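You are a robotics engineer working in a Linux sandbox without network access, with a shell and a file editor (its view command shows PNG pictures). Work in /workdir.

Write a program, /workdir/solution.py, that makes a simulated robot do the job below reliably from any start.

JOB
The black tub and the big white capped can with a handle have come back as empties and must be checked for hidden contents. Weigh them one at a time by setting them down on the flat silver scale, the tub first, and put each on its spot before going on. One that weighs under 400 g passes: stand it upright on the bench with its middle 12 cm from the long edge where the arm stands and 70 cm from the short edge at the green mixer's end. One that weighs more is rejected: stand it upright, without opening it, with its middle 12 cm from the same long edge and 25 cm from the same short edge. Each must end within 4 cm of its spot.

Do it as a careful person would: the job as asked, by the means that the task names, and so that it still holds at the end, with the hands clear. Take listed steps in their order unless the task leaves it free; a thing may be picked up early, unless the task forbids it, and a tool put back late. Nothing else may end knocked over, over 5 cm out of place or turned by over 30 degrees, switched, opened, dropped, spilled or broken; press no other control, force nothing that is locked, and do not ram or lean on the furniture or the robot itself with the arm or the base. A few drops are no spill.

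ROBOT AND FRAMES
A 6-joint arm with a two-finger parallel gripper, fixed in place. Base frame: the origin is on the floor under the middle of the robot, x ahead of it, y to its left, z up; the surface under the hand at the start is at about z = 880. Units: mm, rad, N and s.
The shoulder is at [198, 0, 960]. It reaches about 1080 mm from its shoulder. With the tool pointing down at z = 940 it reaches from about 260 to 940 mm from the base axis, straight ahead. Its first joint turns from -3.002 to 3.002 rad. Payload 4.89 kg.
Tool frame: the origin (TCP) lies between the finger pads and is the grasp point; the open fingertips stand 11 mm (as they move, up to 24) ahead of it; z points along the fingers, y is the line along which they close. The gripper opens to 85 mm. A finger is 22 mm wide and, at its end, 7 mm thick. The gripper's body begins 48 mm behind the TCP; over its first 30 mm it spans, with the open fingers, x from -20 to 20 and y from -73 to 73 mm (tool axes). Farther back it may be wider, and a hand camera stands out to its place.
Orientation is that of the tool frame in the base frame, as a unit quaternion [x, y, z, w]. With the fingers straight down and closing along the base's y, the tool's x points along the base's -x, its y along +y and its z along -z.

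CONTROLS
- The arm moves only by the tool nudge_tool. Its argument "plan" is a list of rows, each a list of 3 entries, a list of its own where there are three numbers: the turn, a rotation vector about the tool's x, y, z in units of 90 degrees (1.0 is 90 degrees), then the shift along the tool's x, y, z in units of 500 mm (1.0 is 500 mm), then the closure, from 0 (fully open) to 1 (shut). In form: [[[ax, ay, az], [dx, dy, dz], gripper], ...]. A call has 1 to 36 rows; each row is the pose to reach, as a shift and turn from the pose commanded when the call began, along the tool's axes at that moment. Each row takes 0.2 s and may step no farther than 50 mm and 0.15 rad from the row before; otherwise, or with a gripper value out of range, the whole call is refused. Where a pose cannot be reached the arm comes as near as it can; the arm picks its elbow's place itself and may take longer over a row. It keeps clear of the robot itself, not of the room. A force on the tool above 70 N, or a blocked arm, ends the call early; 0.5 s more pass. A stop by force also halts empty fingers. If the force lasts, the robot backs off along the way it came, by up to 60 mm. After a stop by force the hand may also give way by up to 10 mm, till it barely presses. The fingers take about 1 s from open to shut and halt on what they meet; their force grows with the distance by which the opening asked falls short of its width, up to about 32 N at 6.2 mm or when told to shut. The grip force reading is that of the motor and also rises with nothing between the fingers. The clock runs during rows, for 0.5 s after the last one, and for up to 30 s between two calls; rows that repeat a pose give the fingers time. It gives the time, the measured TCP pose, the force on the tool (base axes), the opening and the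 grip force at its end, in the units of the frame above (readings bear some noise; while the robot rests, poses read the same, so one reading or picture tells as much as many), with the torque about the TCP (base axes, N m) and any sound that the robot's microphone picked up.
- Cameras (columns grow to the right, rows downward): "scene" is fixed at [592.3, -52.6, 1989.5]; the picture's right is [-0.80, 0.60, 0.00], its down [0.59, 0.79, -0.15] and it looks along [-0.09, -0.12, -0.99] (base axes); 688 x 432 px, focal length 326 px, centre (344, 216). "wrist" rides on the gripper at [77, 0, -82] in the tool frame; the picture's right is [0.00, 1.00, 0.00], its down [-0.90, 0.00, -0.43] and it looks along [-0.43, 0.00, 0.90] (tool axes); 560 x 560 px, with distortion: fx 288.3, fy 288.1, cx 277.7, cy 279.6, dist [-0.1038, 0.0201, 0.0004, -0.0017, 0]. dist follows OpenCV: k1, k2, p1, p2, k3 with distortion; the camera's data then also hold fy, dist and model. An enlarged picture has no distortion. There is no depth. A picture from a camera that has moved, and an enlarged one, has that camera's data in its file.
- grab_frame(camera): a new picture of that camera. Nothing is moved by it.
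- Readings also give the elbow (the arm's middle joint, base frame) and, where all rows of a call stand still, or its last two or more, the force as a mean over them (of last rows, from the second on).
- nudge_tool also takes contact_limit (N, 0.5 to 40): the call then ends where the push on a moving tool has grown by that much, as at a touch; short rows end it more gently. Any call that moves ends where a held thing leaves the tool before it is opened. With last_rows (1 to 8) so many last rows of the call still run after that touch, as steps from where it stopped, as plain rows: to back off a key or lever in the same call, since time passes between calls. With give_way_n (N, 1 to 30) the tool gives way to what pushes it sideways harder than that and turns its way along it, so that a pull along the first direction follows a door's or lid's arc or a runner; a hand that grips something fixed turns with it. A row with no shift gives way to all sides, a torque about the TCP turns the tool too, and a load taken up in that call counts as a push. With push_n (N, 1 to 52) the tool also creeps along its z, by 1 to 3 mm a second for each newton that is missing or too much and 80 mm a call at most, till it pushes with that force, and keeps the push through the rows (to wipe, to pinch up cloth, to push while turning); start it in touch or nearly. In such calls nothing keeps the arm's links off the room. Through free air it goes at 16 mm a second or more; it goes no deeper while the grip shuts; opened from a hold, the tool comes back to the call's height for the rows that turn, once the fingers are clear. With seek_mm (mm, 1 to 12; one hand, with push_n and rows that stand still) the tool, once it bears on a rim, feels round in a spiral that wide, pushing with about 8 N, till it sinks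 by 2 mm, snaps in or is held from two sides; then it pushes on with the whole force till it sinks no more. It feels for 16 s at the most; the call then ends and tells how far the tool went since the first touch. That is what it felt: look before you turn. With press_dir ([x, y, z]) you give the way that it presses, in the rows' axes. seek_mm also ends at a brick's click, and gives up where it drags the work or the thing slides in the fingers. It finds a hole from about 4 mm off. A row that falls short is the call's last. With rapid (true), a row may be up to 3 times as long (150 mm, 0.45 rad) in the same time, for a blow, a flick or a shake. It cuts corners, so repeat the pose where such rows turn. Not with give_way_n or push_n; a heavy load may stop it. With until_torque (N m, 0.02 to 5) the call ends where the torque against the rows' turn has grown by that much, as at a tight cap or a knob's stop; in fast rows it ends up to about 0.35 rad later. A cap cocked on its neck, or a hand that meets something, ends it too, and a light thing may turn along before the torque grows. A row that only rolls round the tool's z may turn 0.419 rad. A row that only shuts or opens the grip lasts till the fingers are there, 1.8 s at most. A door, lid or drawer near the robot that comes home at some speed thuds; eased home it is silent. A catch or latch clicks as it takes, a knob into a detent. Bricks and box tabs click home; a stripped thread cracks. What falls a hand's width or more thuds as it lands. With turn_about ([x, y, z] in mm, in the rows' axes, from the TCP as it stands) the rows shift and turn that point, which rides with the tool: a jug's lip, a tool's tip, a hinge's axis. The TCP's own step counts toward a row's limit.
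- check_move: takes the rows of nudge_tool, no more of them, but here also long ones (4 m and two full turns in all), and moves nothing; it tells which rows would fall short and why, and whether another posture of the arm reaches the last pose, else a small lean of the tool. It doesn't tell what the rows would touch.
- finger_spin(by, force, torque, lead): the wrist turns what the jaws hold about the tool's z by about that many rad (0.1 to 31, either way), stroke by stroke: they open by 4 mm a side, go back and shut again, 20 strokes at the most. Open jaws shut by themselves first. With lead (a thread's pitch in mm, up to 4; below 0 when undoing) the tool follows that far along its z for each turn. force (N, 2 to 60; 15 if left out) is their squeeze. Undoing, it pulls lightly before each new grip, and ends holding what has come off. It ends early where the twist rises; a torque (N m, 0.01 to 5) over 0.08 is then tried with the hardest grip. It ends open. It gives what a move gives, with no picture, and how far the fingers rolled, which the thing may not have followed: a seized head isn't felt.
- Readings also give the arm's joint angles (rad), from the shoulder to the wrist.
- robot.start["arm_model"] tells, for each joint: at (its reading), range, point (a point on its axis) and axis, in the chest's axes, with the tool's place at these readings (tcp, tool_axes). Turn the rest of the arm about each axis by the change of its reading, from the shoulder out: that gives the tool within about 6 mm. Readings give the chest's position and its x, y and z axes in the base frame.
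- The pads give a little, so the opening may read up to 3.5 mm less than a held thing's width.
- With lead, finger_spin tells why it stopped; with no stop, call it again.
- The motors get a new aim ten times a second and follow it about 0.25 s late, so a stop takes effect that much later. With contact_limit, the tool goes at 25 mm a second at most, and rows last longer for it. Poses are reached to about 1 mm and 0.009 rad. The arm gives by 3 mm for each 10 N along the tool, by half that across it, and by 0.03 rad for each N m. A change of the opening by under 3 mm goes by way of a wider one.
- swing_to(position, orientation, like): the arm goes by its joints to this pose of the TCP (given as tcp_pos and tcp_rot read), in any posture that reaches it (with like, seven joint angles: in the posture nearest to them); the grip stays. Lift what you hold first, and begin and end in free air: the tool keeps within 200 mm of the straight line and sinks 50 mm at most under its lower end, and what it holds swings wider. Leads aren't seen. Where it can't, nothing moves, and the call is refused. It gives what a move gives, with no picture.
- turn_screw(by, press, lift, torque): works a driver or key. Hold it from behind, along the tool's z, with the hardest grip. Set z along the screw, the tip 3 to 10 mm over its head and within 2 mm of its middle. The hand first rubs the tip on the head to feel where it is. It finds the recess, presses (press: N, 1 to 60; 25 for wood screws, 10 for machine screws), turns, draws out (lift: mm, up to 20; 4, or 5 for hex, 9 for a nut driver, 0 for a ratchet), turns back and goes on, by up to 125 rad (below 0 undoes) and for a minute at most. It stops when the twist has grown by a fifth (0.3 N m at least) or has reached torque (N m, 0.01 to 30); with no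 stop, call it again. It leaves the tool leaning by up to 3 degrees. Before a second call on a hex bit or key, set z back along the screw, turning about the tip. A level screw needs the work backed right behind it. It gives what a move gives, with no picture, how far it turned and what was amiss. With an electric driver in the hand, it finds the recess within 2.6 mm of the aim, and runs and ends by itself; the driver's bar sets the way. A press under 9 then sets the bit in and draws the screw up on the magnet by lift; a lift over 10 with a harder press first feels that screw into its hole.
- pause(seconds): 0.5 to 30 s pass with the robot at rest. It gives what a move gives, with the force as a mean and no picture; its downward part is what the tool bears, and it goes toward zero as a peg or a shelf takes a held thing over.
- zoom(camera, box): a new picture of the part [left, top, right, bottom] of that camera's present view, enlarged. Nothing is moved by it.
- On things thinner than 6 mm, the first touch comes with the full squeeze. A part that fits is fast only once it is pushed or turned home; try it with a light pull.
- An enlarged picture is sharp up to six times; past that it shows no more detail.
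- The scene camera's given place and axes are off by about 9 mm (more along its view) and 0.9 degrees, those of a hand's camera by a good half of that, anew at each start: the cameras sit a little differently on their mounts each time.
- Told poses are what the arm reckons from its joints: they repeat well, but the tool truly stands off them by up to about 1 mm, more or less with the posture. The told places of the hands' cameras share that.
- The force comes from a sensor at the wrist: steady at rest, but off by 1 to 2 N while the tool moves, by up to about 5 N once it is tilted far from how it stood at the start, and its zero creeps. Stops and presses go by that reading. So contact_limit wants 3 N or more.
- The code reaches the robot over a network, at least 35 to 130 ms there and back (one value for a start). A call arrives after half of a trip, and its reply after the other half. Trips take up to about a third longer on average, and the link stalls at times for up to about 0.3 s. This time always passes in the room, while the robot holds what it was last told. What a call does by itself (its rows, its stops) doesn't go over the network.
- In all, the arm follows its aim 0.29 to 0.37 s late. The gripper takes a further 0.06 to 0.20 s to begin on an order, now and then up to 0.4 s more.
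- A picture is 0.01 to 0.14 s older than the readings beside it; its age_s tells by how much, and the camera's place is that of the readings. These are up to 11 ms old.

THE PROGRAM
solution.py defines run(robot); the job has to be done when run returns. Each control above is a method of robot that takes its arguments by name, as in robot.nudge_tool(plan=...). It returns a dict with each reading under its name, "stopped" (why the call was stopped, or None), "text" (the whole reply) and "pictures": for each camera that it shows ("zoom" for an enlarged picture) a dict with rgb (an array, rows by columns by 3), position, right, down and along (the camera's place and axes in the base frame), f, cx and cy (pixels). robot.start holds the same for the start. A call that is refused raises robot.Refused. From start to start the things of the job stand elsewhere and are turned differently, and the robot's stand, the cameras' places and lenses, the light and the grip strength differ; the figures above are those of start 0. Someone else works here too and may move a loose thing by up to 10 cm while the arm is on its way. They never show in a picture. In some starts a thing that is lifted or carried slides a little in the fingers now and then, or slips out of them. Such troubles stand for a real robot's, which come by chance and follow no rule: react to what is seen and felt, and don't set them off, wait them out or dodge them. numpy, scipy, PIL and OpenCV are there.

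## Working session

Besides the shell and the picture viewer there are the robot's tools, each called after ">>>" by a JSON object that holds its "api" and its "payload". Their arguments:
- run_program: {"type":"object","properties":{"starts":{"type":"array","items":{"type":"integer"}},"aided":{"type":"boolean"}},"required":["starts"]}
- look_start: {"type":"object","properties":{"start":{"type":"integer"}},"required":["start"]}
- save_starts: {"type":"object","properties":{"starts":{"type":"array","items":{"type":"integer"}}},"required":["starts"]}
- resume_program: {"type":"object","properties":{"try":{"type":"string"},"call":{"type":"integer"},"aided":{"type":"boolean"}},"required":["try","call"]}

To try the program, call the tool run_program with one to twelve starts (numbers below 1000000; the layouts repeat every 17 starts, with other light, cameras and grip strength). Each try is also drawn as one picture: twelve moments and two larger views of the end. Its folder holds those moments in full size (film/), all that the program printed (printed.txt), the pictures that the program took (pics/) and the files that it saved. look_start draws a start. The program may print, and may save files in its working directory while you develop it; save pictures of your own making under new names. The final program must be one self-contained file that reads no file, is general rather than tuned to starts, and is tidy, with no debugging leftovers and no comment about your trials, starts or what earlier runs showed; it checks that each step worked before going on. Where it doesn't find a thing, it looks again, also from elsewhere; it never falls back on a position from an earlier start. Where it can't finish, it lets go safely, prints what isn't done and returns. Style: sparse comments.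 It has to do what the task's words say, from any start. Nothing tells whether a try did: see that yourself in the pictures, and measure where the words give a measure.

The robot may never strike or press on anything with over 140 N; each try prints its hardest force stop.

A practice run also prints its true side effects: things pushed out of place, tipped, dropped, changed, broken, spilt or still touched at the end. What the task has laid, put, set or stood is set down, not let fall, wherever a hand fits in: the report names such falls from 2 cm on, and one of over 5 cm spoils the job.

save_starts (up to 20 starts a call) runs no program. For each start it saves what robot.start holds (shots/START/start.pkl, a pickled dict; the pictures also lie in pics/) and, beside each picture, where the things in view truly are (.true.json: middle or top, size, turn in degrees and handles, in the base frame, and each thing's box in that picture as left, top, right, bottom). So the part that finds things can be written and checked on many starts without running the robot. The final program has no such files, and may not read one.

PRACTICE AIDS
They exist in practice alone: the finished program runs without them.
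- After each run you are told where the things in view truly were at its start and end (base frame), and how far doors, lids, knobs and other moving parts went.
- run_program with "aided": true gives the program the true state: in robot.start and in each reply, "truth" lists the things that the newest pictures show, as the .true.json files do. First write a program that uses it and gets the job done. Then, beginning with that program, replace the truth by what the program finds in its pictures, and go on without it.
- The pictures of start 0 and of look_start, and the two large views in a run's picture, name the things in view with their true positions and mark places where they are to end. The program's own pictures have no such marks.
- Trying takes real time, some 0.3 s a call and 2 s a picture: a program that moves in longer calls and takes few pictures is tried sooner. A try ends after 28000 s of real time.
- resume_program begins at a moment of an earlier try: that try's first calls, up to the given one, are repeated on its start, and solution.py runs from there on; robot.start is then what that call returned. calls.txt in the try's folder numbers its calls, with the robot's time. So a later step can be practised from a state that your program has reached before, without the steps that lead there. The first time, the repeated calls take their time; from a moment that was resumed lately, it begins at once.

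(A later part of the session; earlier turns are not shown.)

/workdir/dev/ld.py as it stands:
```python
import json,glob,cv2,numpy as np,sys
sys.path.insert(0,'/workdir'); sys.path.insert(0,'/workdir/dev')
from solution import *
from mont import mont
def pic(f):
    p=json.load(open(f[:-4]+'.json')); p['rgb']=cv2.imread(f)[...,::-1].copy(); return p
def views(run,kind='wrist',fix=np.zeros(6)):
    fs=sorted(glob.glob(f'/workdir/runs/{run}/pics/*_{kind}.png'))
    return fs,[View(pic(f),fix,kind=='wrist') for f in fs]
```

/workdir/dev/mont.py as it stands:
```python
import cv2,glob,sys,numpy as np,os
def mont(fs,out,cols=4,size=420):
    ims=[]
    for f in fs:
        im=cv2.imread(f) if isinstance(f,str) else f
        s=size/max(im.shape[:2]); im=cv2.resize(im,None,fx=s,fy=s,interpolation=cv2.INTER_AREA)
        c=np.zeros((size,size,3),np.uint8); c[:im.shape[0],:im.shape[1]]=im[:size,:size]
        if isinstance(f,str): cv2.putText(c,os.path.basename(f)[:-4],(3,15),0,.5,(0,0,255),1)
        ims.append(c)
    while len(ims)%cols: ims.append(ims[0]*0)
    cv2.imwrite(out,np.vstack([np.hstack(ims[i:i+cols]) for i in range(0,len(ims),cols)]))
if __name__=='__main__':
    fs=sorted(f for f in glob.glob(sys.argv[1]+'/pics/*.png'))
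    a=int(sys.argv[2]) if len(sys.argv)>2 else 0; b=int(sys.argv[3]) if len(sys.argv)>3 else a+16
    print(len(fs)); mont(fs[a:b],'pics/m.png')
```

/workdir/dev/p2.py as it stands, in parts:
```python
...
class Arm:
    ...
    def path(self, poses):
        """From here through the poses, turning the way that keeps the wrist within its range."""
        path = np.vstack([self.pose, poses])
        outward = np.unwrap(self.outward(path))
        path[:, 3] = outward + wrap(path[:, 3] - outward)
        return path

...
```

>>> {"api": "run_program", "payload": {"starts": [13,0,2,3,4,5,12,15]}}

```text
start 13: the program ran to its end; ended at 381 s after 262 calls; force stops 0; side effects: none; picture: runs/014_start13/film.png
truly, at the start (base frame, mm): mortar tub middle [291.0, -404.0, 928.0], turned -153.0 degrees; kitchen scale pan top [620.0, -516.0, 898.0], turned -135.0 degrees; bench front strip top [265.0, -378.0, 880.0], turned -135.0 degrees; deionised water jug middle [588.0, -93.0, 1014.0], turned -29.0 degrees; lid middle [588.0, -93.0, 1140.0], turned -29.0 degrees; measuring jug middle [766.0, -196.0, 952.0], turned 45.0 degrees; mixer switch middle [902.0, -39.0, 1157.0], turned to -60.0 degrees (shut -60.0, open 60.0); dosing cup middle [702.0, -358.0, 923.0], turned -135.0 degrees
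truly, at the end (base frame, mm): mortar tub middle [348.0, -280.0, 928.0], turned -158.0 degrees; kitchen scale pan top [582.0, -515.0, 898.0], turned -138.0 degrees; bench front strip top [265.0, -378.0, 880.0], turned -135.0 degrees; deionised water jug middle [670.0, 36.0, 1014.0], turned -74.0 degrees; lid middle [670.0, 36.0, 1140.0], turned -74.0 degrees; mixer switch middle [902.0, -39.0, 1157.0], turned to -60.0 degrees (shut -60.0, open 60.0); mixer head middle [1015.0, -152.0, 1180.0], slid to 0.0 (shut 0.0, open 170.0); measuring jug middle [766.0, -196.0, 952.0], turned 45.0 degrees
truly, parts that move: mixer switch turns from -60 (shut) to 60 (open) degrees: -60 at the start, -60 to -60 on the way, -60 at the end; kitchen scale tare button slides from 0 (shut) to 2 (open) mm: -0 at the start, -0 to -0 on the way, -0 at the end; plasticiser pump slides from 0 (shut) to 13 (open) mm: -0 at the start, -0 to -0 on the way, -0 at the end; mixer head slides from 0 (shut) to 170 (open) mm: 0 at the start, 0 to 0 on the way, 0 at the end; mixer paddle turns from 0 (shut) to 360 (open) degrees: -0 at the start, -0 to -0 on the way, -0 at the end
The tub weighs 140 g: passed.
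The can weighs 1590 g: rejected.
Both are weighed and stand on their spots.

start 0: the program ran to its end; ended at 502 s after 340 calls; force stops 0; side effects: none; picture: runs/014_start0/film.png
truly, at the start (base frame, mm): mortar tub middle [344.0, -260.0, 928.0], turned -94.0 degrees; kitchen scale pan top [721.0, -537.0, 898.0], turned -135.0 degrees; bench front strip top [336.0, -308.0, 880.0], turned -135.0 degrees; deionised water jug middle [747.0, 13.0, 1014.0], turned -87.0 degrees; belt start button middle [246.0, -679.0, 943.0], slid to -0.0 (shut 0.0, open 4.0); belt stop button middle [199.0, -725.0, 943.0], slid to -0.0 (shut 0.0, open 4.0); belt direction switch middle [291.0, -723.0, 944.0], turned to -35.0 degrees (shut -35.0, open 35.0)
truly, at the end (base frame, mm): mortar tub middle [422.0, -211.0, 928.0], turned -93.0 degrees; kitchen scale pan top [721.0, -537.0, 898.0], turned -135.0 degrees; bench front strip top [336.0, -308.0, 880.0], turned -135.0 degrees; deionised water jug middle [741.0, 106.0, 1014.0], turned -72.0 degrees; lid middle [741.0, 106.0, 1140.0], turned -72.0 degrees; mixer switch middle [973.0, 31.0, 1157.0], turned to -60.0 degrees (shut -60.0, open 60.0); mixer head middle [1086.0, -82.0, 1180.0], slid to 0.0 (shut 0.0, open 170.0)
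truly, parts that move: belt start button slides from 0 (shut) to 4 (open) mm: -0 at the start, -0 to -0 on the way, -0 at the end; belt stop button slides from 0 (shut) to 4 (open) mm: -0 at the start, -0 to -0 on the way, -0 at the end; belt direction switch turns from -35 (shut) to 35 (open) degrees: -35 at the start, -35 to -35 on the way, -35 at the end; kitchen scale tare button slides from 0 (shut) to 2 (open) mm: -0 at the start, -0 to -0 on the way, -0 at the end; mixer switch turns from -60 (shut) to 60 (open) degrees: -60 at the start, -60 to -60 on the way, -60 at the end; emergency stop slides from 0 (shut) to 7 (open) mm: 0 at the start, 0 to 0 on the way, 0 at the end; belt speed switch turns from -35 (shut) to 35 (open) degrees: -35 at the start, -35 to -35 on the way, -35 at the end; mixer head slides from 0 (shut) to 170 (open) mm: 0 at the start, 0 to 0 on the way, 0 at the end
The tub weighs 140 g: passed.
The can weighs 1590 g: rejected.
Both are weighed and stand on their spots.

start 2: the program ran to its end; ended at 499 s after 351 calls; force stops 0; side effects: scale was pushed out of place; picture: runs/014_start2/film.png
truly, at the start (base frame, mm): mortar tub middle [124.0, -545.0, 928.0], turned 33.0 degrees; kitchen scale pan top [533.0, -490.0, 898.0], turned -135.0 degrees; bench front strip top [230.0, -343.0, 880.0], turned -135.0 degrees; deionised water jug middle [573.0, -39.0, 1014.0], turned 27.0 degrees; belt start button middle [140.0, -714.0, 943.0], slid to -0.0 (shut 0.0, open 4.0); kitchen scale tare button middle [413.0, -462.0, 899.0], slid to -0.0 (shut 0.0, open 2.0); belt direction switch middle [185.0, -759.0, 944.0], turned to -35.0 degrees (shut -35.0, open 35.0); belt stop button middle [93.0, -761.0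, 943.0], slid to -0.0 (shut 0.0, open 4.0)
truly, at the end (base frame, mm): mortar tub middle [642.0, -587.0, 946.0], turned 17.0 degrees; bench front strip top [230.0, -343.0, 880.0], turned -135.0 degrees; deionised water jug middle [573.0, -39.0, 1014.0], turned 27.0 degrees; lid middle [573.0, -39.0, 1140.0], turned 27.0 degrees
truly, parts that move: belt start button slides from 0 (shut) to 4 (open) mm: -0 at the start, -0 to -0 on the way, -0 at the end; kitchen scale tare button slides from 0 (shut) to 2 (open) mm: -0 at the start, -0 to -0 on the way, -0 at the end; belt direction switch turns from -35 (shut) to 35 (open) degrees: -35 at the start, -35 to -35 on the way, -35 at the end; belt stop button slides from 0 (shut) to 4 (open) mm: -0 at the start, -0 to -0 on the way, -0 at the end; plasticiser pump slides from 0 (shut) to 13 (open) mm: -0 at the start, -0 to -0 on the way, -0 at the end; mixer switch turns from -60 (shut) to 60 (open) degrees: -60 at the start, -60 to -60 on the way, -60 at the end; mixer head slides from 0 (shut) to 170 (open) mm: 0 at the start, 0 to 0 on the way, 0 at the end; mixer paddle turns from 0 (shut) to 360 (open) degrees: -0 at the start, -0 to -0 on the way, -0 at the end
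Not finished: the scale gave no trustworthy weight for the tub. Not on its spot: tub, can.

start 3: the program ran to its end; ended at 369 s after 236 calls; force stops 0; side effects: none; picture: runs/014_start3/film.png
truly, at the start (base frame, mm): mortar tub middle [200.0, -484.0, 928.0], turned 131.0 degrees; kitchen scale pan top [598.0, -537.0, 898.0], turned -135.0 degrees; bench front strip top [301.0, -343.0, 880.0], turned -135.0 degrees; deionised water jug middle [593.0, -170.0, 1014.0], turned -133.0 degrees; lid middle [593.0, -170.0, 1140.0], turned -133.0 degrees; kitchen scale tare button middle [478.0, -509.0, 899.0], slid to -0.0 (shut 0.0, open 2.0); belt start button middle [211.0, -714.0, 943.0], slid to -0.0 (shut 0.0, open 4.0)
truly, at the end (base frame, mm): mortar tub middle [385.0, -246.0, 928.0], turned -179.0 degrees; kitchen scale pan top [598.0, -537.0, 898.0], turned -135.0 degrees; bench front strip top [301.0, -343.0, 880.0], turned -135.0 degrees; deionised water jug middle [707.0, 71.0, 1014.0], turned -118.0 degrees; lid middle [707.0, 71.0, 1140.0], turned -118.0 degrees; mixer switch middle [938.0, -4.0, 1157.0], turned to -60.0 degrees (shut -60.0, open 60.0); mixer head middle [1050.0, -117.0, 1180.0], slid to 0.0 (shut 0.0, open 170.0); measuring jug middle [744.0, -217.0, 952.0], turned 45.0 degrees
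truly, parts that move: kitchen scale tare button slides from 0 (shut) to 2 (open) mm: -0 at the start, -0 to -0 on the way, -0 at the end; belt start button slides from 0 (shut) to 4 (open) mm: -0 at the start, -0 to -0 on the way, -0 at the end; mixer switch turns from -60 (shut) to 60 (open) degrees: -60 at the start, -60 to -60 on the way, -60 at the end; mixer head slides from 0 (shut) to 170 (open) mm: 0 at the start, 0 to 0 on the way, 0 at the end; belt direction switch turns from -35 (shut) to 35 (open) degrees: -35 at the start, -35 to -35 on the way, -35 at the end; belt stop button slides from 0 (shut) to 4 (open) mm: -0 at the start, -0 to -0 on the way, -0 at the end; belt speed switch turns from -35 (shut) to 35 (open) degrees: -35 at the start, -35 to -35 on the way, -35 at the end; emergency stop slides from 0 (shut) to 7 (open) mm: 0 at the start, 0 to 0 on the way, 0 at the end
The tub weighs 140 g: passed.
The can weighs 1590 g: rejected.
Both are weighed and stand on their spots.

start 4: the program ran to its end; ended at 424 s after 283 calls; force stops 0; side effects: none; picture: runs/014_start4/film.png
truly, at the start (base frame, mm): mortar tub middle [358.0, -348.0, 928.0], turned 119.0 degrees; kitchen scale pan top [680.0, -496.0, 898.0], turned -135.0 degrees; bench front strip top [301.0, -272.0, 880.0], turned -135.0 degrees; deionised water jug middle [539.0, 13.0, 1014.0], turned -158.0 degrees; belt start button middle [211.0, -643.0, 943.0], slid to -0.0 (shut 0.0, open 4.0); belt direction switch middle [255.0, -688.0, 944.0], turned to -35.0 degrees (shut -35.0, open 35.0); belt stop button middle [164.0, -690.0, 943.0], slid to -0.0 (shut 0.0, open 4.0); belt speed switch middle [209.0, -735.0, 944.0], turned to -35.0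 degrees (shut -35.0, open 35.0); emergency stop middle [311.0, -744.0, 961.0], slid to 0.0 (shut 0.0, open 7.0); kitchen scale tare button middle [560.0, -468.0, 899.0], slid to -0.0 (shut 0.0, open 2.0)
truly, at the end (base frame, mm): mortar tub middle [385.0, -174.0, 928.0], turned 128.0 degrees; kitchen scale pan top [679.0, -496.0, 898.0], turned -136.0 degrees; bench front strip top [301.0, -272.0, 880.0], turned -135.0 degrees; deionised water jug middle [707.0, 140.0, 1014.0], turned -101.0 degrees; lid middle [707.0, 140.0, 1140.0], turned -101.0 degrees; mixer switch middle [938.0, 67.0, 1157.0], turned to -60.0 degrees (shut -60.0, open 60.0); mixer head middle [1050.0, -46.0, 1180.0], slid to 0.0 (shut 0.0, open 170.0)
truly, parts that move: belt start button slides from 0 (shut) to 4 (open) mm: -0 at the start, -0 to -0 on the way, -0 at the end; belt direction switch turns from -35 (shut) to 35 (open) degrees: -35 at the start, -35 to -35 on the way, -35 at the end; belt stop button slides from 0 (shut) to 4 (open) mm: -0 at the start, -0 to -0 on the way, -0 at the end; belt speed switch turns from -35 (shut) to 35 (open) degrees: -35 at the start, -35 to -35 on the way, -35 at the end; emergency stop slides from 0 (shut) to 7 (open) mm: 0 at the start, 0 to 0 on the way, 0 at the end; kitchen scale tare button slides from 0 (shut) to 2 (open) mm: -0 at the start, -0 to -0 on the way, -0 at the end; mixer switch turns from -60 (shut) to 60 (open) degrees: -60 at the start, -60 to -60 on the way, -60 at the end; mixer head slides from 0 (shut) to 170 (open) mm: 0 at the start, 0 to 0 on the way, 0 at the end
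The tub weighs 140 g: passed.
The can weighs 1590 g: rejected.
Both are weighed and stand on their spots.

start 5: the program ran to its end; ended at 332 s after 248 calls; force stops 0; side effects: scale was pushed out of place; picture: runs/014_start5/film.png
truly, at the start (base frame, mm): mortar tub middle [167.0, -409.0, 928.0], turned -178.0 degrees; kitchen scale pan top [610.0, -568.0, 898.0], turned -135.0 degrees; bench front strip top [230.0, -343.0, 880.0], turned -135.0 degrees; deionised water jug middle [624.0, 25.0, 1014.0], turned 29.0 degrees; kitchen scale tare button middle [490.0, -539.0, 899.0], slid to -0.0 (shut 0.0, open 2.0); kitchen scale middle [598.0, -555.0, 889.0], turned -135.0 degrees; dosing cup middle [693.0, -410.0, 923.0], turned -135.0 degrees
truly, at the end (base frame, mm): mortar tub middle [610.0, -573.0, 942.0], turned -172.0 degrees; kitchen scale pan top [732.0, -682.0, 895.0], turned -127.0 degrees; bench front strip top [230.0, -343.0, 880.0], turned -135.0 degrees; deionised water jug middle [624.0, 25.0, 1014.0], turned 29.0 degrees; lid middle [624.0, 25.0, 1140.0], turned 29.0 degrees; mixer switch middle [867.0, -4.0, 1157.0], turned to -60.0 degrees (shut -60.0, open 60.0)
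truly, parts that move: kitchen scale tare button slides from 0 (shut) to 2 (open) mm: -0 at the start, -0 to -0 on the way, -0 at the end; plasticiser pump slides from 0 (shut) to 13 (open) mm: -0 at the start, -0 to -0 on the way, -0 at the end; mixer switch turns from -60 (shut) to 60 (open) degrees: -60 at the start, -60 to -60 on the way, -60 at the end; mixer head slides from 0 (shut) to 170 (open) mm: 0 at the start, 0 to 0 on the way, 0 at the end; mixer paddle turns from 0 (shut) to 360 (open) degrees: -0 at the start, -0 to -0 on the way, -0 at the end; belt start button slides from 0 (shut) to 4 (open) mm: -0 at the start, -0 to -0 on the way, -0 at the end; belt direction switch turns from -35 (shut) to 35 (open) degrees: -35 at the start, -35 to -35 on the way, -35 at the end; belt stop button slides from 0 (shut) to 4 (open) mm: -0 at the start, -0 to -0 on the way, -0 at the end
Not finished: the tub is not to be found standing on the bench. Not on its spot: tub, can.

start 12: the program ran to its end; ended at 350 s after 231 calls; force stops 0; side effects: none; picture: runs/014_start12/film.png
truly, at the start (base frame, mm): mortar tub middle [285.0, -390.0, 928.0], turned -35.0 degrees; kitchen scale pan top [570.0, -457.0, 898.0], turned -135.0 degrees; bench front strip top [301.0, -343.0, 880.0], turned -135.0 degrees; deionised water jug middle [511.0, -44.0, 1014.0], turned -135.0 degrees; belt start button middle [211.0, -714.0, 943.0], slid to -0.0 (shut 0.0, open 4.0); belt stop button middle [164.0, -761.0, 943.0], slid to -0.0 (shut 0.0, open 4.0); belt direction switch middle [255.0, -759.0, 944.0], turned to -35.0 degrees (shut -35.0, open 35.0); belt speed switch middle [209.0, -805.0, 944.0], turned to -35.0 degrees (shut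 -35.0, open 35.0); gauging trowel middle [-88.0, -696.0, 908.0], turned -135.0 degrees; emergency stop middle [311.0, -815.0, 961.0], slid to 0.0 (shut 0.0, open 7.0); kitchen scale tare button middle [450.0, -428.0, 899.0], slid to -0.0 (shut 0.0, open 2.0)
truly, at the end (base frame, mm): mortar tub middle [386.0, -248.0, 928.0], turned -36.0 degrees; kitchen scale pan top [570.0, -457.0, 898.0], turned -135.0 degrees; bench front strip top [301.0, -343.0, 880.0], turned -135.0 degrees; deionised water jug middle [707.0, 70.0, 1014.0], turned -121.0 degrees; lid middle [707.0, 70.0, 1140.0], turned -121.0 degrees; mixer switch middle [938.0, -4.0, 1157.0], turned to -60.0 degrees (shut -60.0, open 60.0); measuring jug middle [716.0, -137.0, 952.0], turned 45.0 degrees; mixer head middle [1050.0, -117.0, 1180.0], slid to 0.0 (shut 0.0, open 170.0)
truly, parts that move: belt start button slides from 0 (shut) to 4 (open) mm: -0 at the start, -0 to -0 on the way, -0 at the end; belt stop button slides from 0 (shut) to 4 (open) mm: -0 at the start, -0 to -0 on the way, -0 at the end; belt direction switch turns from -35 (shut) to 35 (open) degrees: -35 at the start, -35 to -35 on the way, -35 at the end; belt speed switch turns from -35 (shut) to 35 (open) degrees: -35 at the start, -35 to -35 on the way, -35 at the end; emergency stop slides from 0 (shut) to 7 (open) mm: 0 at the start, 0 to 0 on the way, 0 at the end; kitchen scale tare button slides from 0 (shut) to 2 (open) mm: -0 at the start, -0 to -0 on the way, -0 at the end; mixer switch turns from -60 (shut) to 60 (open) degrees: -60 at the start, -60 to -60 on the way, -60 at the end; mixer head slides from 0 (shut) to 170 (open) mm: 0 at the start, 0 to 0 on the way, 0 at the end
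The tub weighs 140 g: passed.
The can weighs 1590 g: rejected.
Both are weighed and stand on their spots.

start 15: the program ran to its end; ended at 139 s after 207 calls; force stops 0; side effects: none; picture: runs/014_start15/film.png
truly, at the start (base frame, mm): mortar tub middle [178.0, -443.0, 928.0], turned 52.0 degrees; kitchen scale pan top [646.0, -532.0, 898.0], turned -135.0 degrees; bench front strip top [265.0, -308.0, 880.0], turned -135.0 degrees; deionised water jug middle [513.0, -78.0, 1014.0], turned -102.0 degrees; lid middle [513.0, -78.0, 1140.0], turned -102.0 degrees
truly, at the end (base frame, mm): mortar tub middle [178.0, -443.0, 928.0], turned 52.0 degrees; kitchen scale pan top [646.0, -532.0, 898.0], turned -135.0 degrees; bench front strip top [265.0, -308.0, 880.0], turned -135.0 degrees; deionised water jug middle [513.0, -78.0, 1014.0], turned -102.0 degrees; belt start button middle [175.0, -679.0, 943.0], slid to -0.0 (shut 0.0, open 4.0); belt direction switch middle [220.0, -723.0, 944.0], turned to -35.0 degrees (shut -35.0, open 35.0); belt stop button middle [129.0, -725.0, 943.0], slid to -0.0 (shut 0.0, open 4.0)
truly, parts that move: kitchen scale tare button slides from 0 (shut) to 2 (open) mm: -0 at the start, -0 to -0 on the way, -0 at the end; plasticiser pump slides from 0 (shut) to 13 (open) mm: -0 at the start, -0 to -0 on the way, -0 at the end; mixer switch turns from -60 (shut) to 60 (open) degrees: -60 at the start, -60 to -60 on the way, -60 at the end; mixer head slides from 0 (shut) to 170 (open) mm: 0 at the start, 0 to 0 on the way, 0 at the end; mixer paddle turns from 0 (shut) to 360 (open) degrees: -0 at the start, -0 to -0 on the way, -0 at the end; belt start button slides from 0 (shut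) to 4 (open) mm: -0 at the start, -0 to -0 on the way, -0 at the end; belt direction switch turns from -35 (shut) to 35 (open) degrees: -35 at the start, -35 to -35 on the way, -35 at the end; belt stop button slides from 0 (shut) to 4 (open) mm: -0 at the start, -0 to -0 on the way, -0 at the end
Not finished: the tub could not be brought to its place. Not on its spot: tub, can.
```

```bash
cd /workdir; for s in 2 5; do echo == $s; grep -vE "^display|^  check| see " runs/014_start$s/notes.txt | cut -c1-150 | sed -n 4,22p; done; echo == 15; cut -c1-170 runs/014_start15/notes.txt | sed -n 6,16p; python3 - <<'E'
import sys; sys.path.insert(0,'dev')
from ld import *
o=[]
for s in (2,5):
    fs,vs=views(f'014_start{s}')
    k=[i for i,v in enumerate(vs) if v.position[2]<1100][0]
    o+=fs[k:k+4]
mont(o,'pics/m.png',4,400)
E
```

```text
== 2
located tub [ 123.2 -543.4  880.     0. ] free [ 0.7 -1.6 -2.4] 0.67 2
route 70 tightest 37.0 at ends [37. 48.]
grip [-60.   0.  -7.] to -60.0 cost 2
 gap 5.3 40.0 dz 0.7
 weight 1.5 [0.03, -0.06, -0.01]
 carried None [-1.  -0.5  1.5] 5.9 [-3.6, 3.2, 3.2] [0.11, 0.3, -0.37]
 touch at 20.9 bears -0.5
located tub [ 515.4 -474.9  898.     0. ] free [  8.1  -4.2 -18.3] 0.76 2
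route 4 tightest 48.0 at ends [53. 48.]
grip [-60.   0.  -7.] to -60.0 cost 2
 gap 4.8 39.1 dz 0.3
 weight 1.1 [0.12, -0.03, 0.0]
 carried None [-0.1 -0.3 -0.1] 4.5 [0.2, 0.1, -0.9] [-0.01, -0.06, 0.02]
 touch at 18.8 bears 0.7
located tub [ 528.7 -486.   898.     0. ] free [ 0.6 -0.3 -5.8] 0.7 2
things [ 528.1 -483.7  898.     0. ] [573.2 -40.  880.    0.5] [ 658.54 -605.18  880.      2.44]
located tub [ 529.3 -487.5  880.     0. ] free [-0.3  1.1 12.8] 0.69 2
route 22 tightest 26.0 at ends [26. 69.]
grip [300.   0.   7.] to 300.0 cost 0
== 5
located tub [ 168.3 -407.7  880.     0. ] free [-0.4 -0.4  0.7] 0.79 2
route 68 tightest 23.0 at ends [23. 64.]
grip out of reach
grip out of reach
grip [-60.   0.  -7.] to -15.0 cost 13
 gap 5.5 21.0 dz 0.9
 weight 1.8 [0.09, -0.09, -0.03]
 carried None [0.  0.6 2.4] 7.1 [-3.5, 3.0, 3.0] [-0.1, 0.13, -0.35]
 touch at 21.3 bears -0.8
lost tub
things [ 567.7 -540.7  898.     0. ] [624.6  25.3 880.    0.5] [ 712.51 -667.39  880.      2.49]
located tub [ 573.8 -547.7  880.     0. ] free [ 0.4 -0.6  0.9] 0.77 2
route 6 tightest 21.0 at ends [38. 21.]
grip [-15.   0.  -7.] to -15.0 cost 4
 gap 2.8 18.3 dz 1.0
 weight 1.6 [0.05, -0.1, 0.01]
 carried None [ 0.2 -0.4 -0.2] 2.8 [-0.6, 0.5, -1.4] [0.02, -0.13, 0.01]
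 touch at 20.5 bears -0.4
located tub [ 597.4 -558.7  880.     0. ] free [-0.3  0.2  4.6] 0.5 2
== 15
  check 24 [ 147.9 -414.8 1240.    -0.7] row 15, 16, 17, 18, 19, 20, 21, 22, 23, 24 (row 15: the arm would meet the robot's body; short by 7.0 mm and 0.1
  check 24 [ 102.4 -375.8 1240.    -0.7] row 12, 13, 14, 15, 16, 17, 18, 19, 20, 21, 22, 23, 24 (row 12: the arm would meet the robot's body; short by 4.
  check 24 [  56.9 -336.7 1240.    -0.7] row 11, 12, 13, 14, 15, 16, 17, 18, 19, 20, 21, 22, 23, 24 (row 11: the arm would meet the robot's body; short b
  check 24 [  11.3 -297.6 1240.    -0.7] row 11, 12, 13, 14, 15, 16, 17, 18, 19, 20, 21, 22, 23, 24 (row 11: the arm would meet the robot's body; short b
  check 24 [ -34.2 -258.6 1240.    -0.7] row 10, 11, 12, 13, 14, 15, 16, 17, 18, 19, 20, 21, 22, 23, 24 (row 10: the arm would meet the robot's body; sho
  check 24 [ -79.8 -219.5 1240.    -0.7] row 10, 11, 12, 13, 14, 15, 16, 17, 18, 19, 20, 21, 22, 23, 24 (row 10: the arm would meet the robot's body; sho
located tub [ 178.4 -440.7  880.     0. ] free [ 0.  -0.8 -0.2] 0.77 2
route 76 tightest 56.0 at ends [56. 61.]
  check 20 [ 571.8 -573.4 1031.6   -1. ] row 2 (row 2: the arm would meet the robot's body; short by 92.0 mm and 0.262 rad; another posture of the arm re
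grip out of reach
  check 20 [ 563.4 -553.1 1031.6   -1.3] row 2 (row 2: the arm would meet the robot's body; short by 87.0 mm and 0.122 rad; another posture of the arm re
```

View /workdir/pics/m.png

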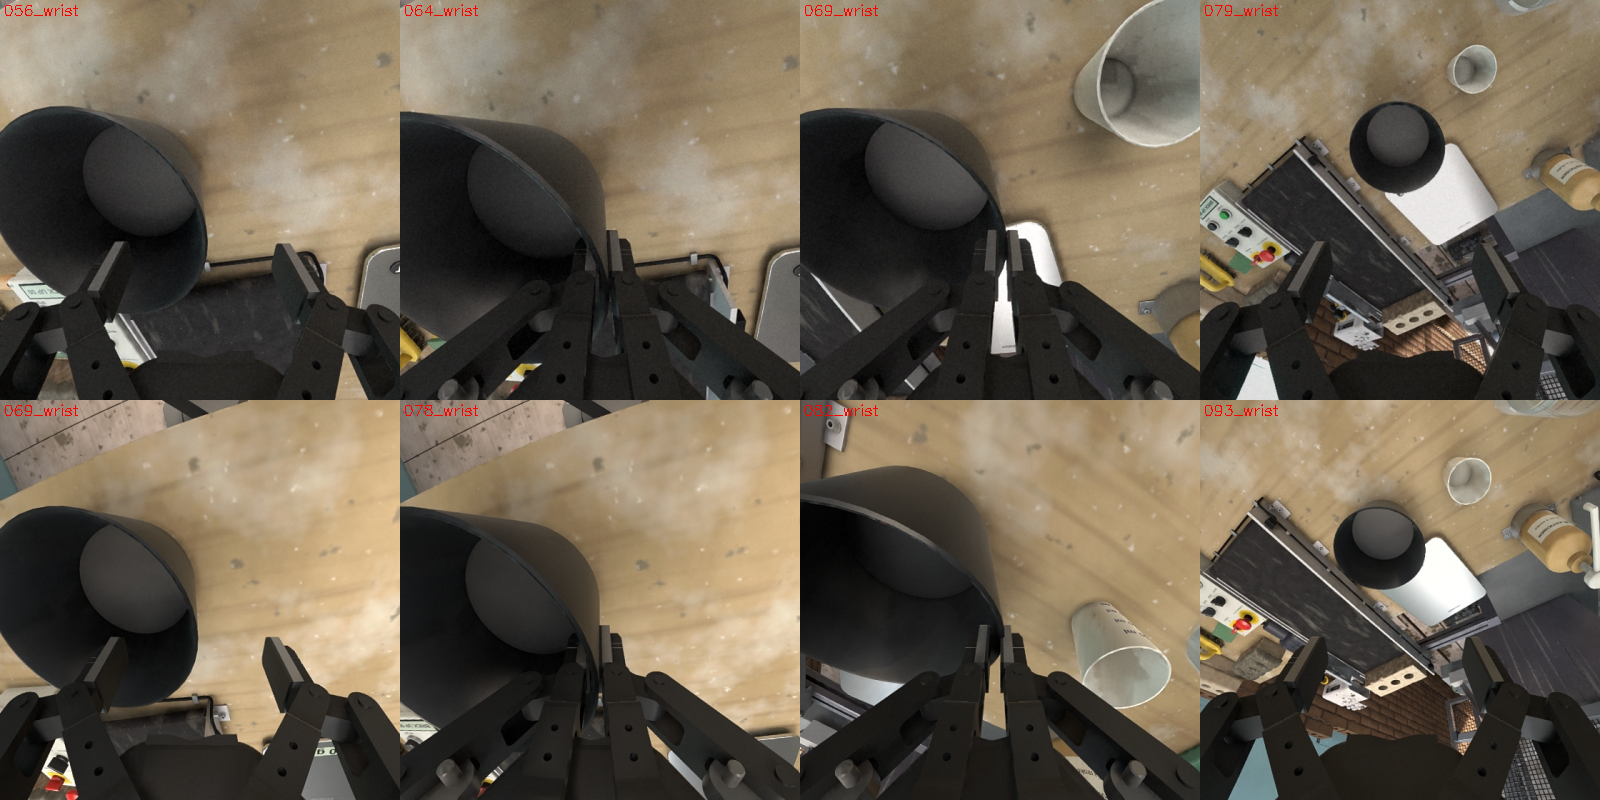

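```bash
cd /workdir; for s in 13 0 4; do echo == $s; grep -vE "^display|^  check|^route|^things|^mount|^short|bears [0-9]{2}\." runs/014_start$s/notes.txt | grep -vE " see \[ ?-?[0-3]\.[0-9]? +-?[0-3]\.[0-9]? ?\] 0\.[5-7]" | cut -c1-150 | sed 's/ free .*//; s/stopped in row//; s/; the commanded pose is now the measured one//' ; done; echo; grep -v "^  check" runs/014_start15/notes.txt | sed -n 6,14p | cut -c1-120; grep "^  check" runs/014_start15/notes.txt | sed -n 8,14p | cut -c1-150
```

```text
== 13
located tub [ 289.8 -403.7  880.     0. ]
grip [-45.   0.  -7.] to -45.0 cost 0
 see [ 4.4 -4.4] 0.09
located tub [ 348.3 -375.5  880.     0. ]
grip [-45.   0.  -7.] to -45.0 cost 0
 gap 3.2 23.7 dz 0.1
 weight 1.4 [0.04, 0.0, -0.01]
 carried None [-1.  -0.6  0.6] 2.9 [0.1, 0.2, -1.6] [0.02, -0.07, 0.0]
 touch at 1.5 bears -0.4
located tub [ 621.4 -517.1  898.     0. ]
located tub [ 621.3 -515.9  898.     0. ]
grip [-30.   0.  -7.] to -30.0 cost 0
 gap 5.1 26.7 dz 0.9
 weight 2.0 [0.01, 0.06, 0.0]
 carried None [ 0.5 -0.  -0.2] 3.2 [0.3, -0.2, -1.8] [0.11, -0.02, 0.0]
 touch at 23.1 bears -0.2
located tub [ 346.4 -279.2  880.     0. ]
located can [587.  -92.8 880.    5.8]
grip [ 30. -12.   0.] to -75.0 cost 62
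 gap 47.2 27.9 dz 1.0
 weight 15.7 [0.0, -0.12, -0.02]
 carried  28: the held thing left the tool [-20.  271.   -0.5] 0.0 [-0.6, -0.1, 0.0] [-0.01,
located can [ 566.4 -186.4  880.     4.8]
grip [345. -12.   0.] to 300.0 cost 45
 gap 46.7 27.7 dz 0.2
 weight 15.8 [-0.01, -0.06, 0.01]
 carried None [ 0.1 -0.7 -0.2] 46.7 [0.4, -0.1, -16.3] [-0.06, 0.1, -0.01]
 touch at 0.1 bears 0.1
located can [ 579.5 -515.6  898.     4. ]
located can [ 579.2 -515.6  898.     3.9]
grip [300. -12.   0.] to 360.0 cost 48
 gap 46.7 27.4 dz -0.1
 weight 15.8 [0.0, 0.01, 0.0]
 carried None [-0.1 -0.3  0.7] 46.7 [-1.0, -0.2, -15.5] [-0.06, -0.14, -0.01]
 touch at 0.1 bears 0.3
located can [669.4  35.7 880.    5. ]
located tub [ 347.1 -279.2  880.     0. ]
located can [669.4  35.1 880.    5. ]
== 0
missing ['scale']
skipped look -30 450 [ 389.5 -453.8 1299.8   -2.3    0.1   -0. ]
missing ['scale']
located tub [ 342.5 -260.4  880.     0. ]
grip [300.   0.   7.] to 300.0 cost 1
 gap 4.8 29.8 dz 1.3
 weight 1.5 [-0.02, 0.23, 0.01]
 carried None [-0.3 -0.  -0.3] 4.8 [-0.7, -0.2, -2.2] [-0.02, -0.03, 0.01]
 touch at 2.3 bears -1.1
located tub [ 717.2 -536.5  898.     0. ]
located tub [ 717.2 -538.6  898.     0. ]
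grip [ 0.  0. -7.] to 0.0 cost 5
 gap 5.1 30.4 dz 0.7
 weight 2.0 [-0.01, -0.01, 0.01]
 carried None [ 0.1 -0.7 -0.1] 5.1 [0.1, 0.6, -1.2] [0.01, 0.02, 0.01]
 touch at 1.5 bears -0.6
located tub [ 421.5 -211.6  880.     0. ]
missing ['scale']
skipped look -30 450 [ 609.7  107.1 1330.4    0.7   -0.3    0. ]
missing ['scale']
located can [745.7  12.3 880.    4.8]
grip [345. -30.   0.] to 300.0 cost 92
 gap 47.2 31.1 dz 0.4
 weight 16.3 [-0.18, -0.16, -0.04]
 carried None [-0.1  0.3 -0.9] 47.2 [-0.8, 1.5, -15.8] [-0.26, -0.06, -0.01]
 touch at 0.3 bears 2.8
 touch at 0.3 bears 2.0
 touch at 0.2 bears -2.0
located can [ 719.1 -537.4  898.     4. ]
located can [ 719.1 -537.1  898.     3.9]
grip [300. -30.   0.] to 360.0 cost 95
 gap 47.2 31.5 dz 0.2
 weight 14.6 [-0.16, 0.1, -0.04]
 carried None [-0.4  0.5 -1.5] 47.2 [-0.1, 0.4, -16.9] [-0.06, -0.09, -0.01]
 touch at 0.5 bears 3.5
 touch at 0.4 bears 1.9
located can [740.3 105.3 880.    5. ]
located tub [ 421.5 -211.6  880.     0. ]
located can [740.3 105.3 880.    5. ]
== 4
located tub [ 358.3 -347.1  880.     0. ]
grip [-30.   0.  -7.] to -30.0 cost 0
 gap 3.7 25.7 dz 0.7
 weight 0.3 [0.03, 0.0, 0.0]
 carried None [-322.2  147.    -0.3] 3.0 [0.0, -0.3, 0.1] [0.03, 0.0, 0.0]
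 touch at 34.7 bears -0.5
located tub [ 362.3 -352.   880.     0. ]
grip [-30.   0.  -7.] to -30.0 cost 0
 gap 3.0 25.9 dz 0.2
 weight 2.0 [0.14, -0.08, 0.0]
 carried None [0.6 0.3 0.9] 3.0 [0.0, 0.6, -0.9] [0.02, -0.05, 0.01]
 touch at 2.3 bears -0.1
located tub [ 680.5 -490.8  898.     0. ]
located tub [ 680.5 -491.4  898.     0. ]
grip [315.   0.   7.] to 315.0 cost 0
 gap 5.2 27.7 dz 0.2
 weight 2.1 [-0.07, 0.22, -0.02]
 carried None [-0.6  0.   0.4] 4.8 [0.8, -0.6, -1.6] [0.04, 0.18, 0.02]
 touch at 1.3 bears 0.6
located tub [ 385.6 -173.8  880.     0. ]
located can [538.9  13.4 880.    3.5]
grip [315. -22.   0.] to 345.0 cost 69
 gap 47.7 30.3 dz 1.0
 weight 16.2 [0.02, 0.11, -0.05]
 carried None [-1.2 -0.5 -0.2] 47.7 [1.2, -0.1, -17.0] [0.0, 0.14, -0.02]
 touch at 0.7 bears 3.6
 touch at 0.6 bears -0.4
located can [ 676.6 -497.8  898.     4.2]
located can [ 677.2 -497.8  898.     4.2]
grip [330. -22.   0.] to 360.0 cost 67
 gap 46.6 29.5 dz 0.3
 weight 16.3 [-0.03, 0.12, -0.04]
 carried None [ 0.3 -0.1 -1.8] 47.4 [1.0, 0.2, -11.2] [0.15, 0.14, -0.04]
 touch at 28.9 bears 0.7
located can [708.4 124.3 880.    4.6]
grip [15.  0.  0.] to 15.0 cost 0
 gap 47.7 29.6 dz 0.2
 weight 16.4 [0.02, 0.05, -0.03]
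 carried None [-0.2  0.3  0.5] 47.7 [0.3, -0.8, -15.3] [0.1, 0.02, -0.03]
 touch at 0.3 bears 2.7
 touch at 0.3 bears 1.0
located can [707.8 140.7 880.    4.5]
located tub [ 385.1 -174.1  880.     0. ]
located can [707.5 140.7 880.    4.5]

located tub [ 178.4 -440.7  880.     0. ] free [ 0.  -0.8 -0.2] 0.77 2
route 76 tightest 56.0 at ends [56. 61.]
grip out of reach
grip out of reach
grip out of reach
grip [330.   0.   7.] to 330.0 cost 13
located tub [ 178.4 -440.7  880.     0. ] free [ 0.  -0.4  0.2] 0.77 2
route 76 tightest 56.0 at ends [56. 61.]
grip out of reach
  check 20 [ 563.4 -553.1 1031.6   -1.3] row 2 (row 2: the arm would meet the robot's body; short by 87.0 mm and 0.122 rad; another posture of the arm
  check 20 [ 560.6 -531.4 1031.6   -1.6] row 2 (row 2: the arm would meet the robot's body; short by 78.0 mm and 0.279 rad; another posture of the arm
  check 24 [ 134.1 -517.3 1053.3   -0.5] row 11, 12, 13, 14, 15, 16 (row 11: the arm would meet the robot's body; short by 14.0 mm and 0.087 rad; anot
  check 24 [ 148.  -414.7 1240.    -0.7] row 15, 16, 17, 18, 19, 20, 21, 22, 23, 24 (row 15: the arm would meet the robot's body; short by 6.0 mm and 
  check 24 [ 102.4 -375.6 1240.    -0.7] row 12, 13, 14, 15, 16, 17, 18, 19, 20, 21, 22, 23, 24 (row 12: the arm would meet the robot's body; short by
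  check 24 [  56.9 -336.6 1240.    -0.7] row 11, 12, 13, 14, 15, 16, 17, 18, 19, 20, 21, 22, 23, 24 (row 11: the arm would meet the robot's body; shor
  check 24 [  11.3 -297.5 1240.    -0.7] row 11, 12, 13, 14, 15, 16, 17, 18, 19, 20, 21, 22, 23, 24 (row 11: the arm would meet the robot's body; shor
```

```bash
cd /workdir; python3 - <<'E'
import sys; sys.path.insert(0,'dev')
from ld import *
def held(s):
    fs,vs=views(f'014_start{s}')
    return [f for f,v in zip(fs,vs) if v.rgb[400:440,200:235].mean()<50 and v.rgb[400:440,325:360].mean()<50 and v.position[2]<1275 and (v.rgb[330:380,150:175].mean()>55 or v.position[2]<1100) and v.rgb[470:500,150:230].mean()<50]
for s in (4,13): 
    fs,vs=views(f'014_start{s}'); print(s,[(f[-13:-10],int(v.position[2])) for f,v in zip(fs,vs) if v.position[2]<1275])
E
```

```text
4 [('052', 1133), ('055', 1074), ('063', 1073), ('064', 1073), ('082', 1135), ('085', 1074), ('093', 1072), ('097', 1074), ('128', 1152), ('131', 1093), ('139', 1072), ('142', 1073), ('205', 1230), ('213', 1228), ('217', 1229), ('252', 1247), ('260', 1229), ('264', 1228), ('282', 1266), ('289', 1262), ('291', 1264)]
13 [('052', 1134), ('068', 1133), ('070', 1075), ('079', 1072), ('082', 1073), ('113', 1152), ('116', 1092), ('124', 1072), ('127', 1073), ('189', 1247), ('197', 1245), ('215', 1247), ('222', 1245), ('226', 1246), ('259', 1266), ('267', 1246), ('271', 1247)]
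```

```bash
cd /workdir; python3 - <<'E'
import sys; sys.path.insert(0,'dev')
from ld import *
o=[f'runs/014_start4/pics/{n}_wrist.png' for n in ('063','064','260','264')]+[f'runs/014_start13/pics/{n}_wrist.png' for n in ('124','127','222','226')]
mont(o,'pics/m.png',4,400)
E
```

```text
(no output)
```

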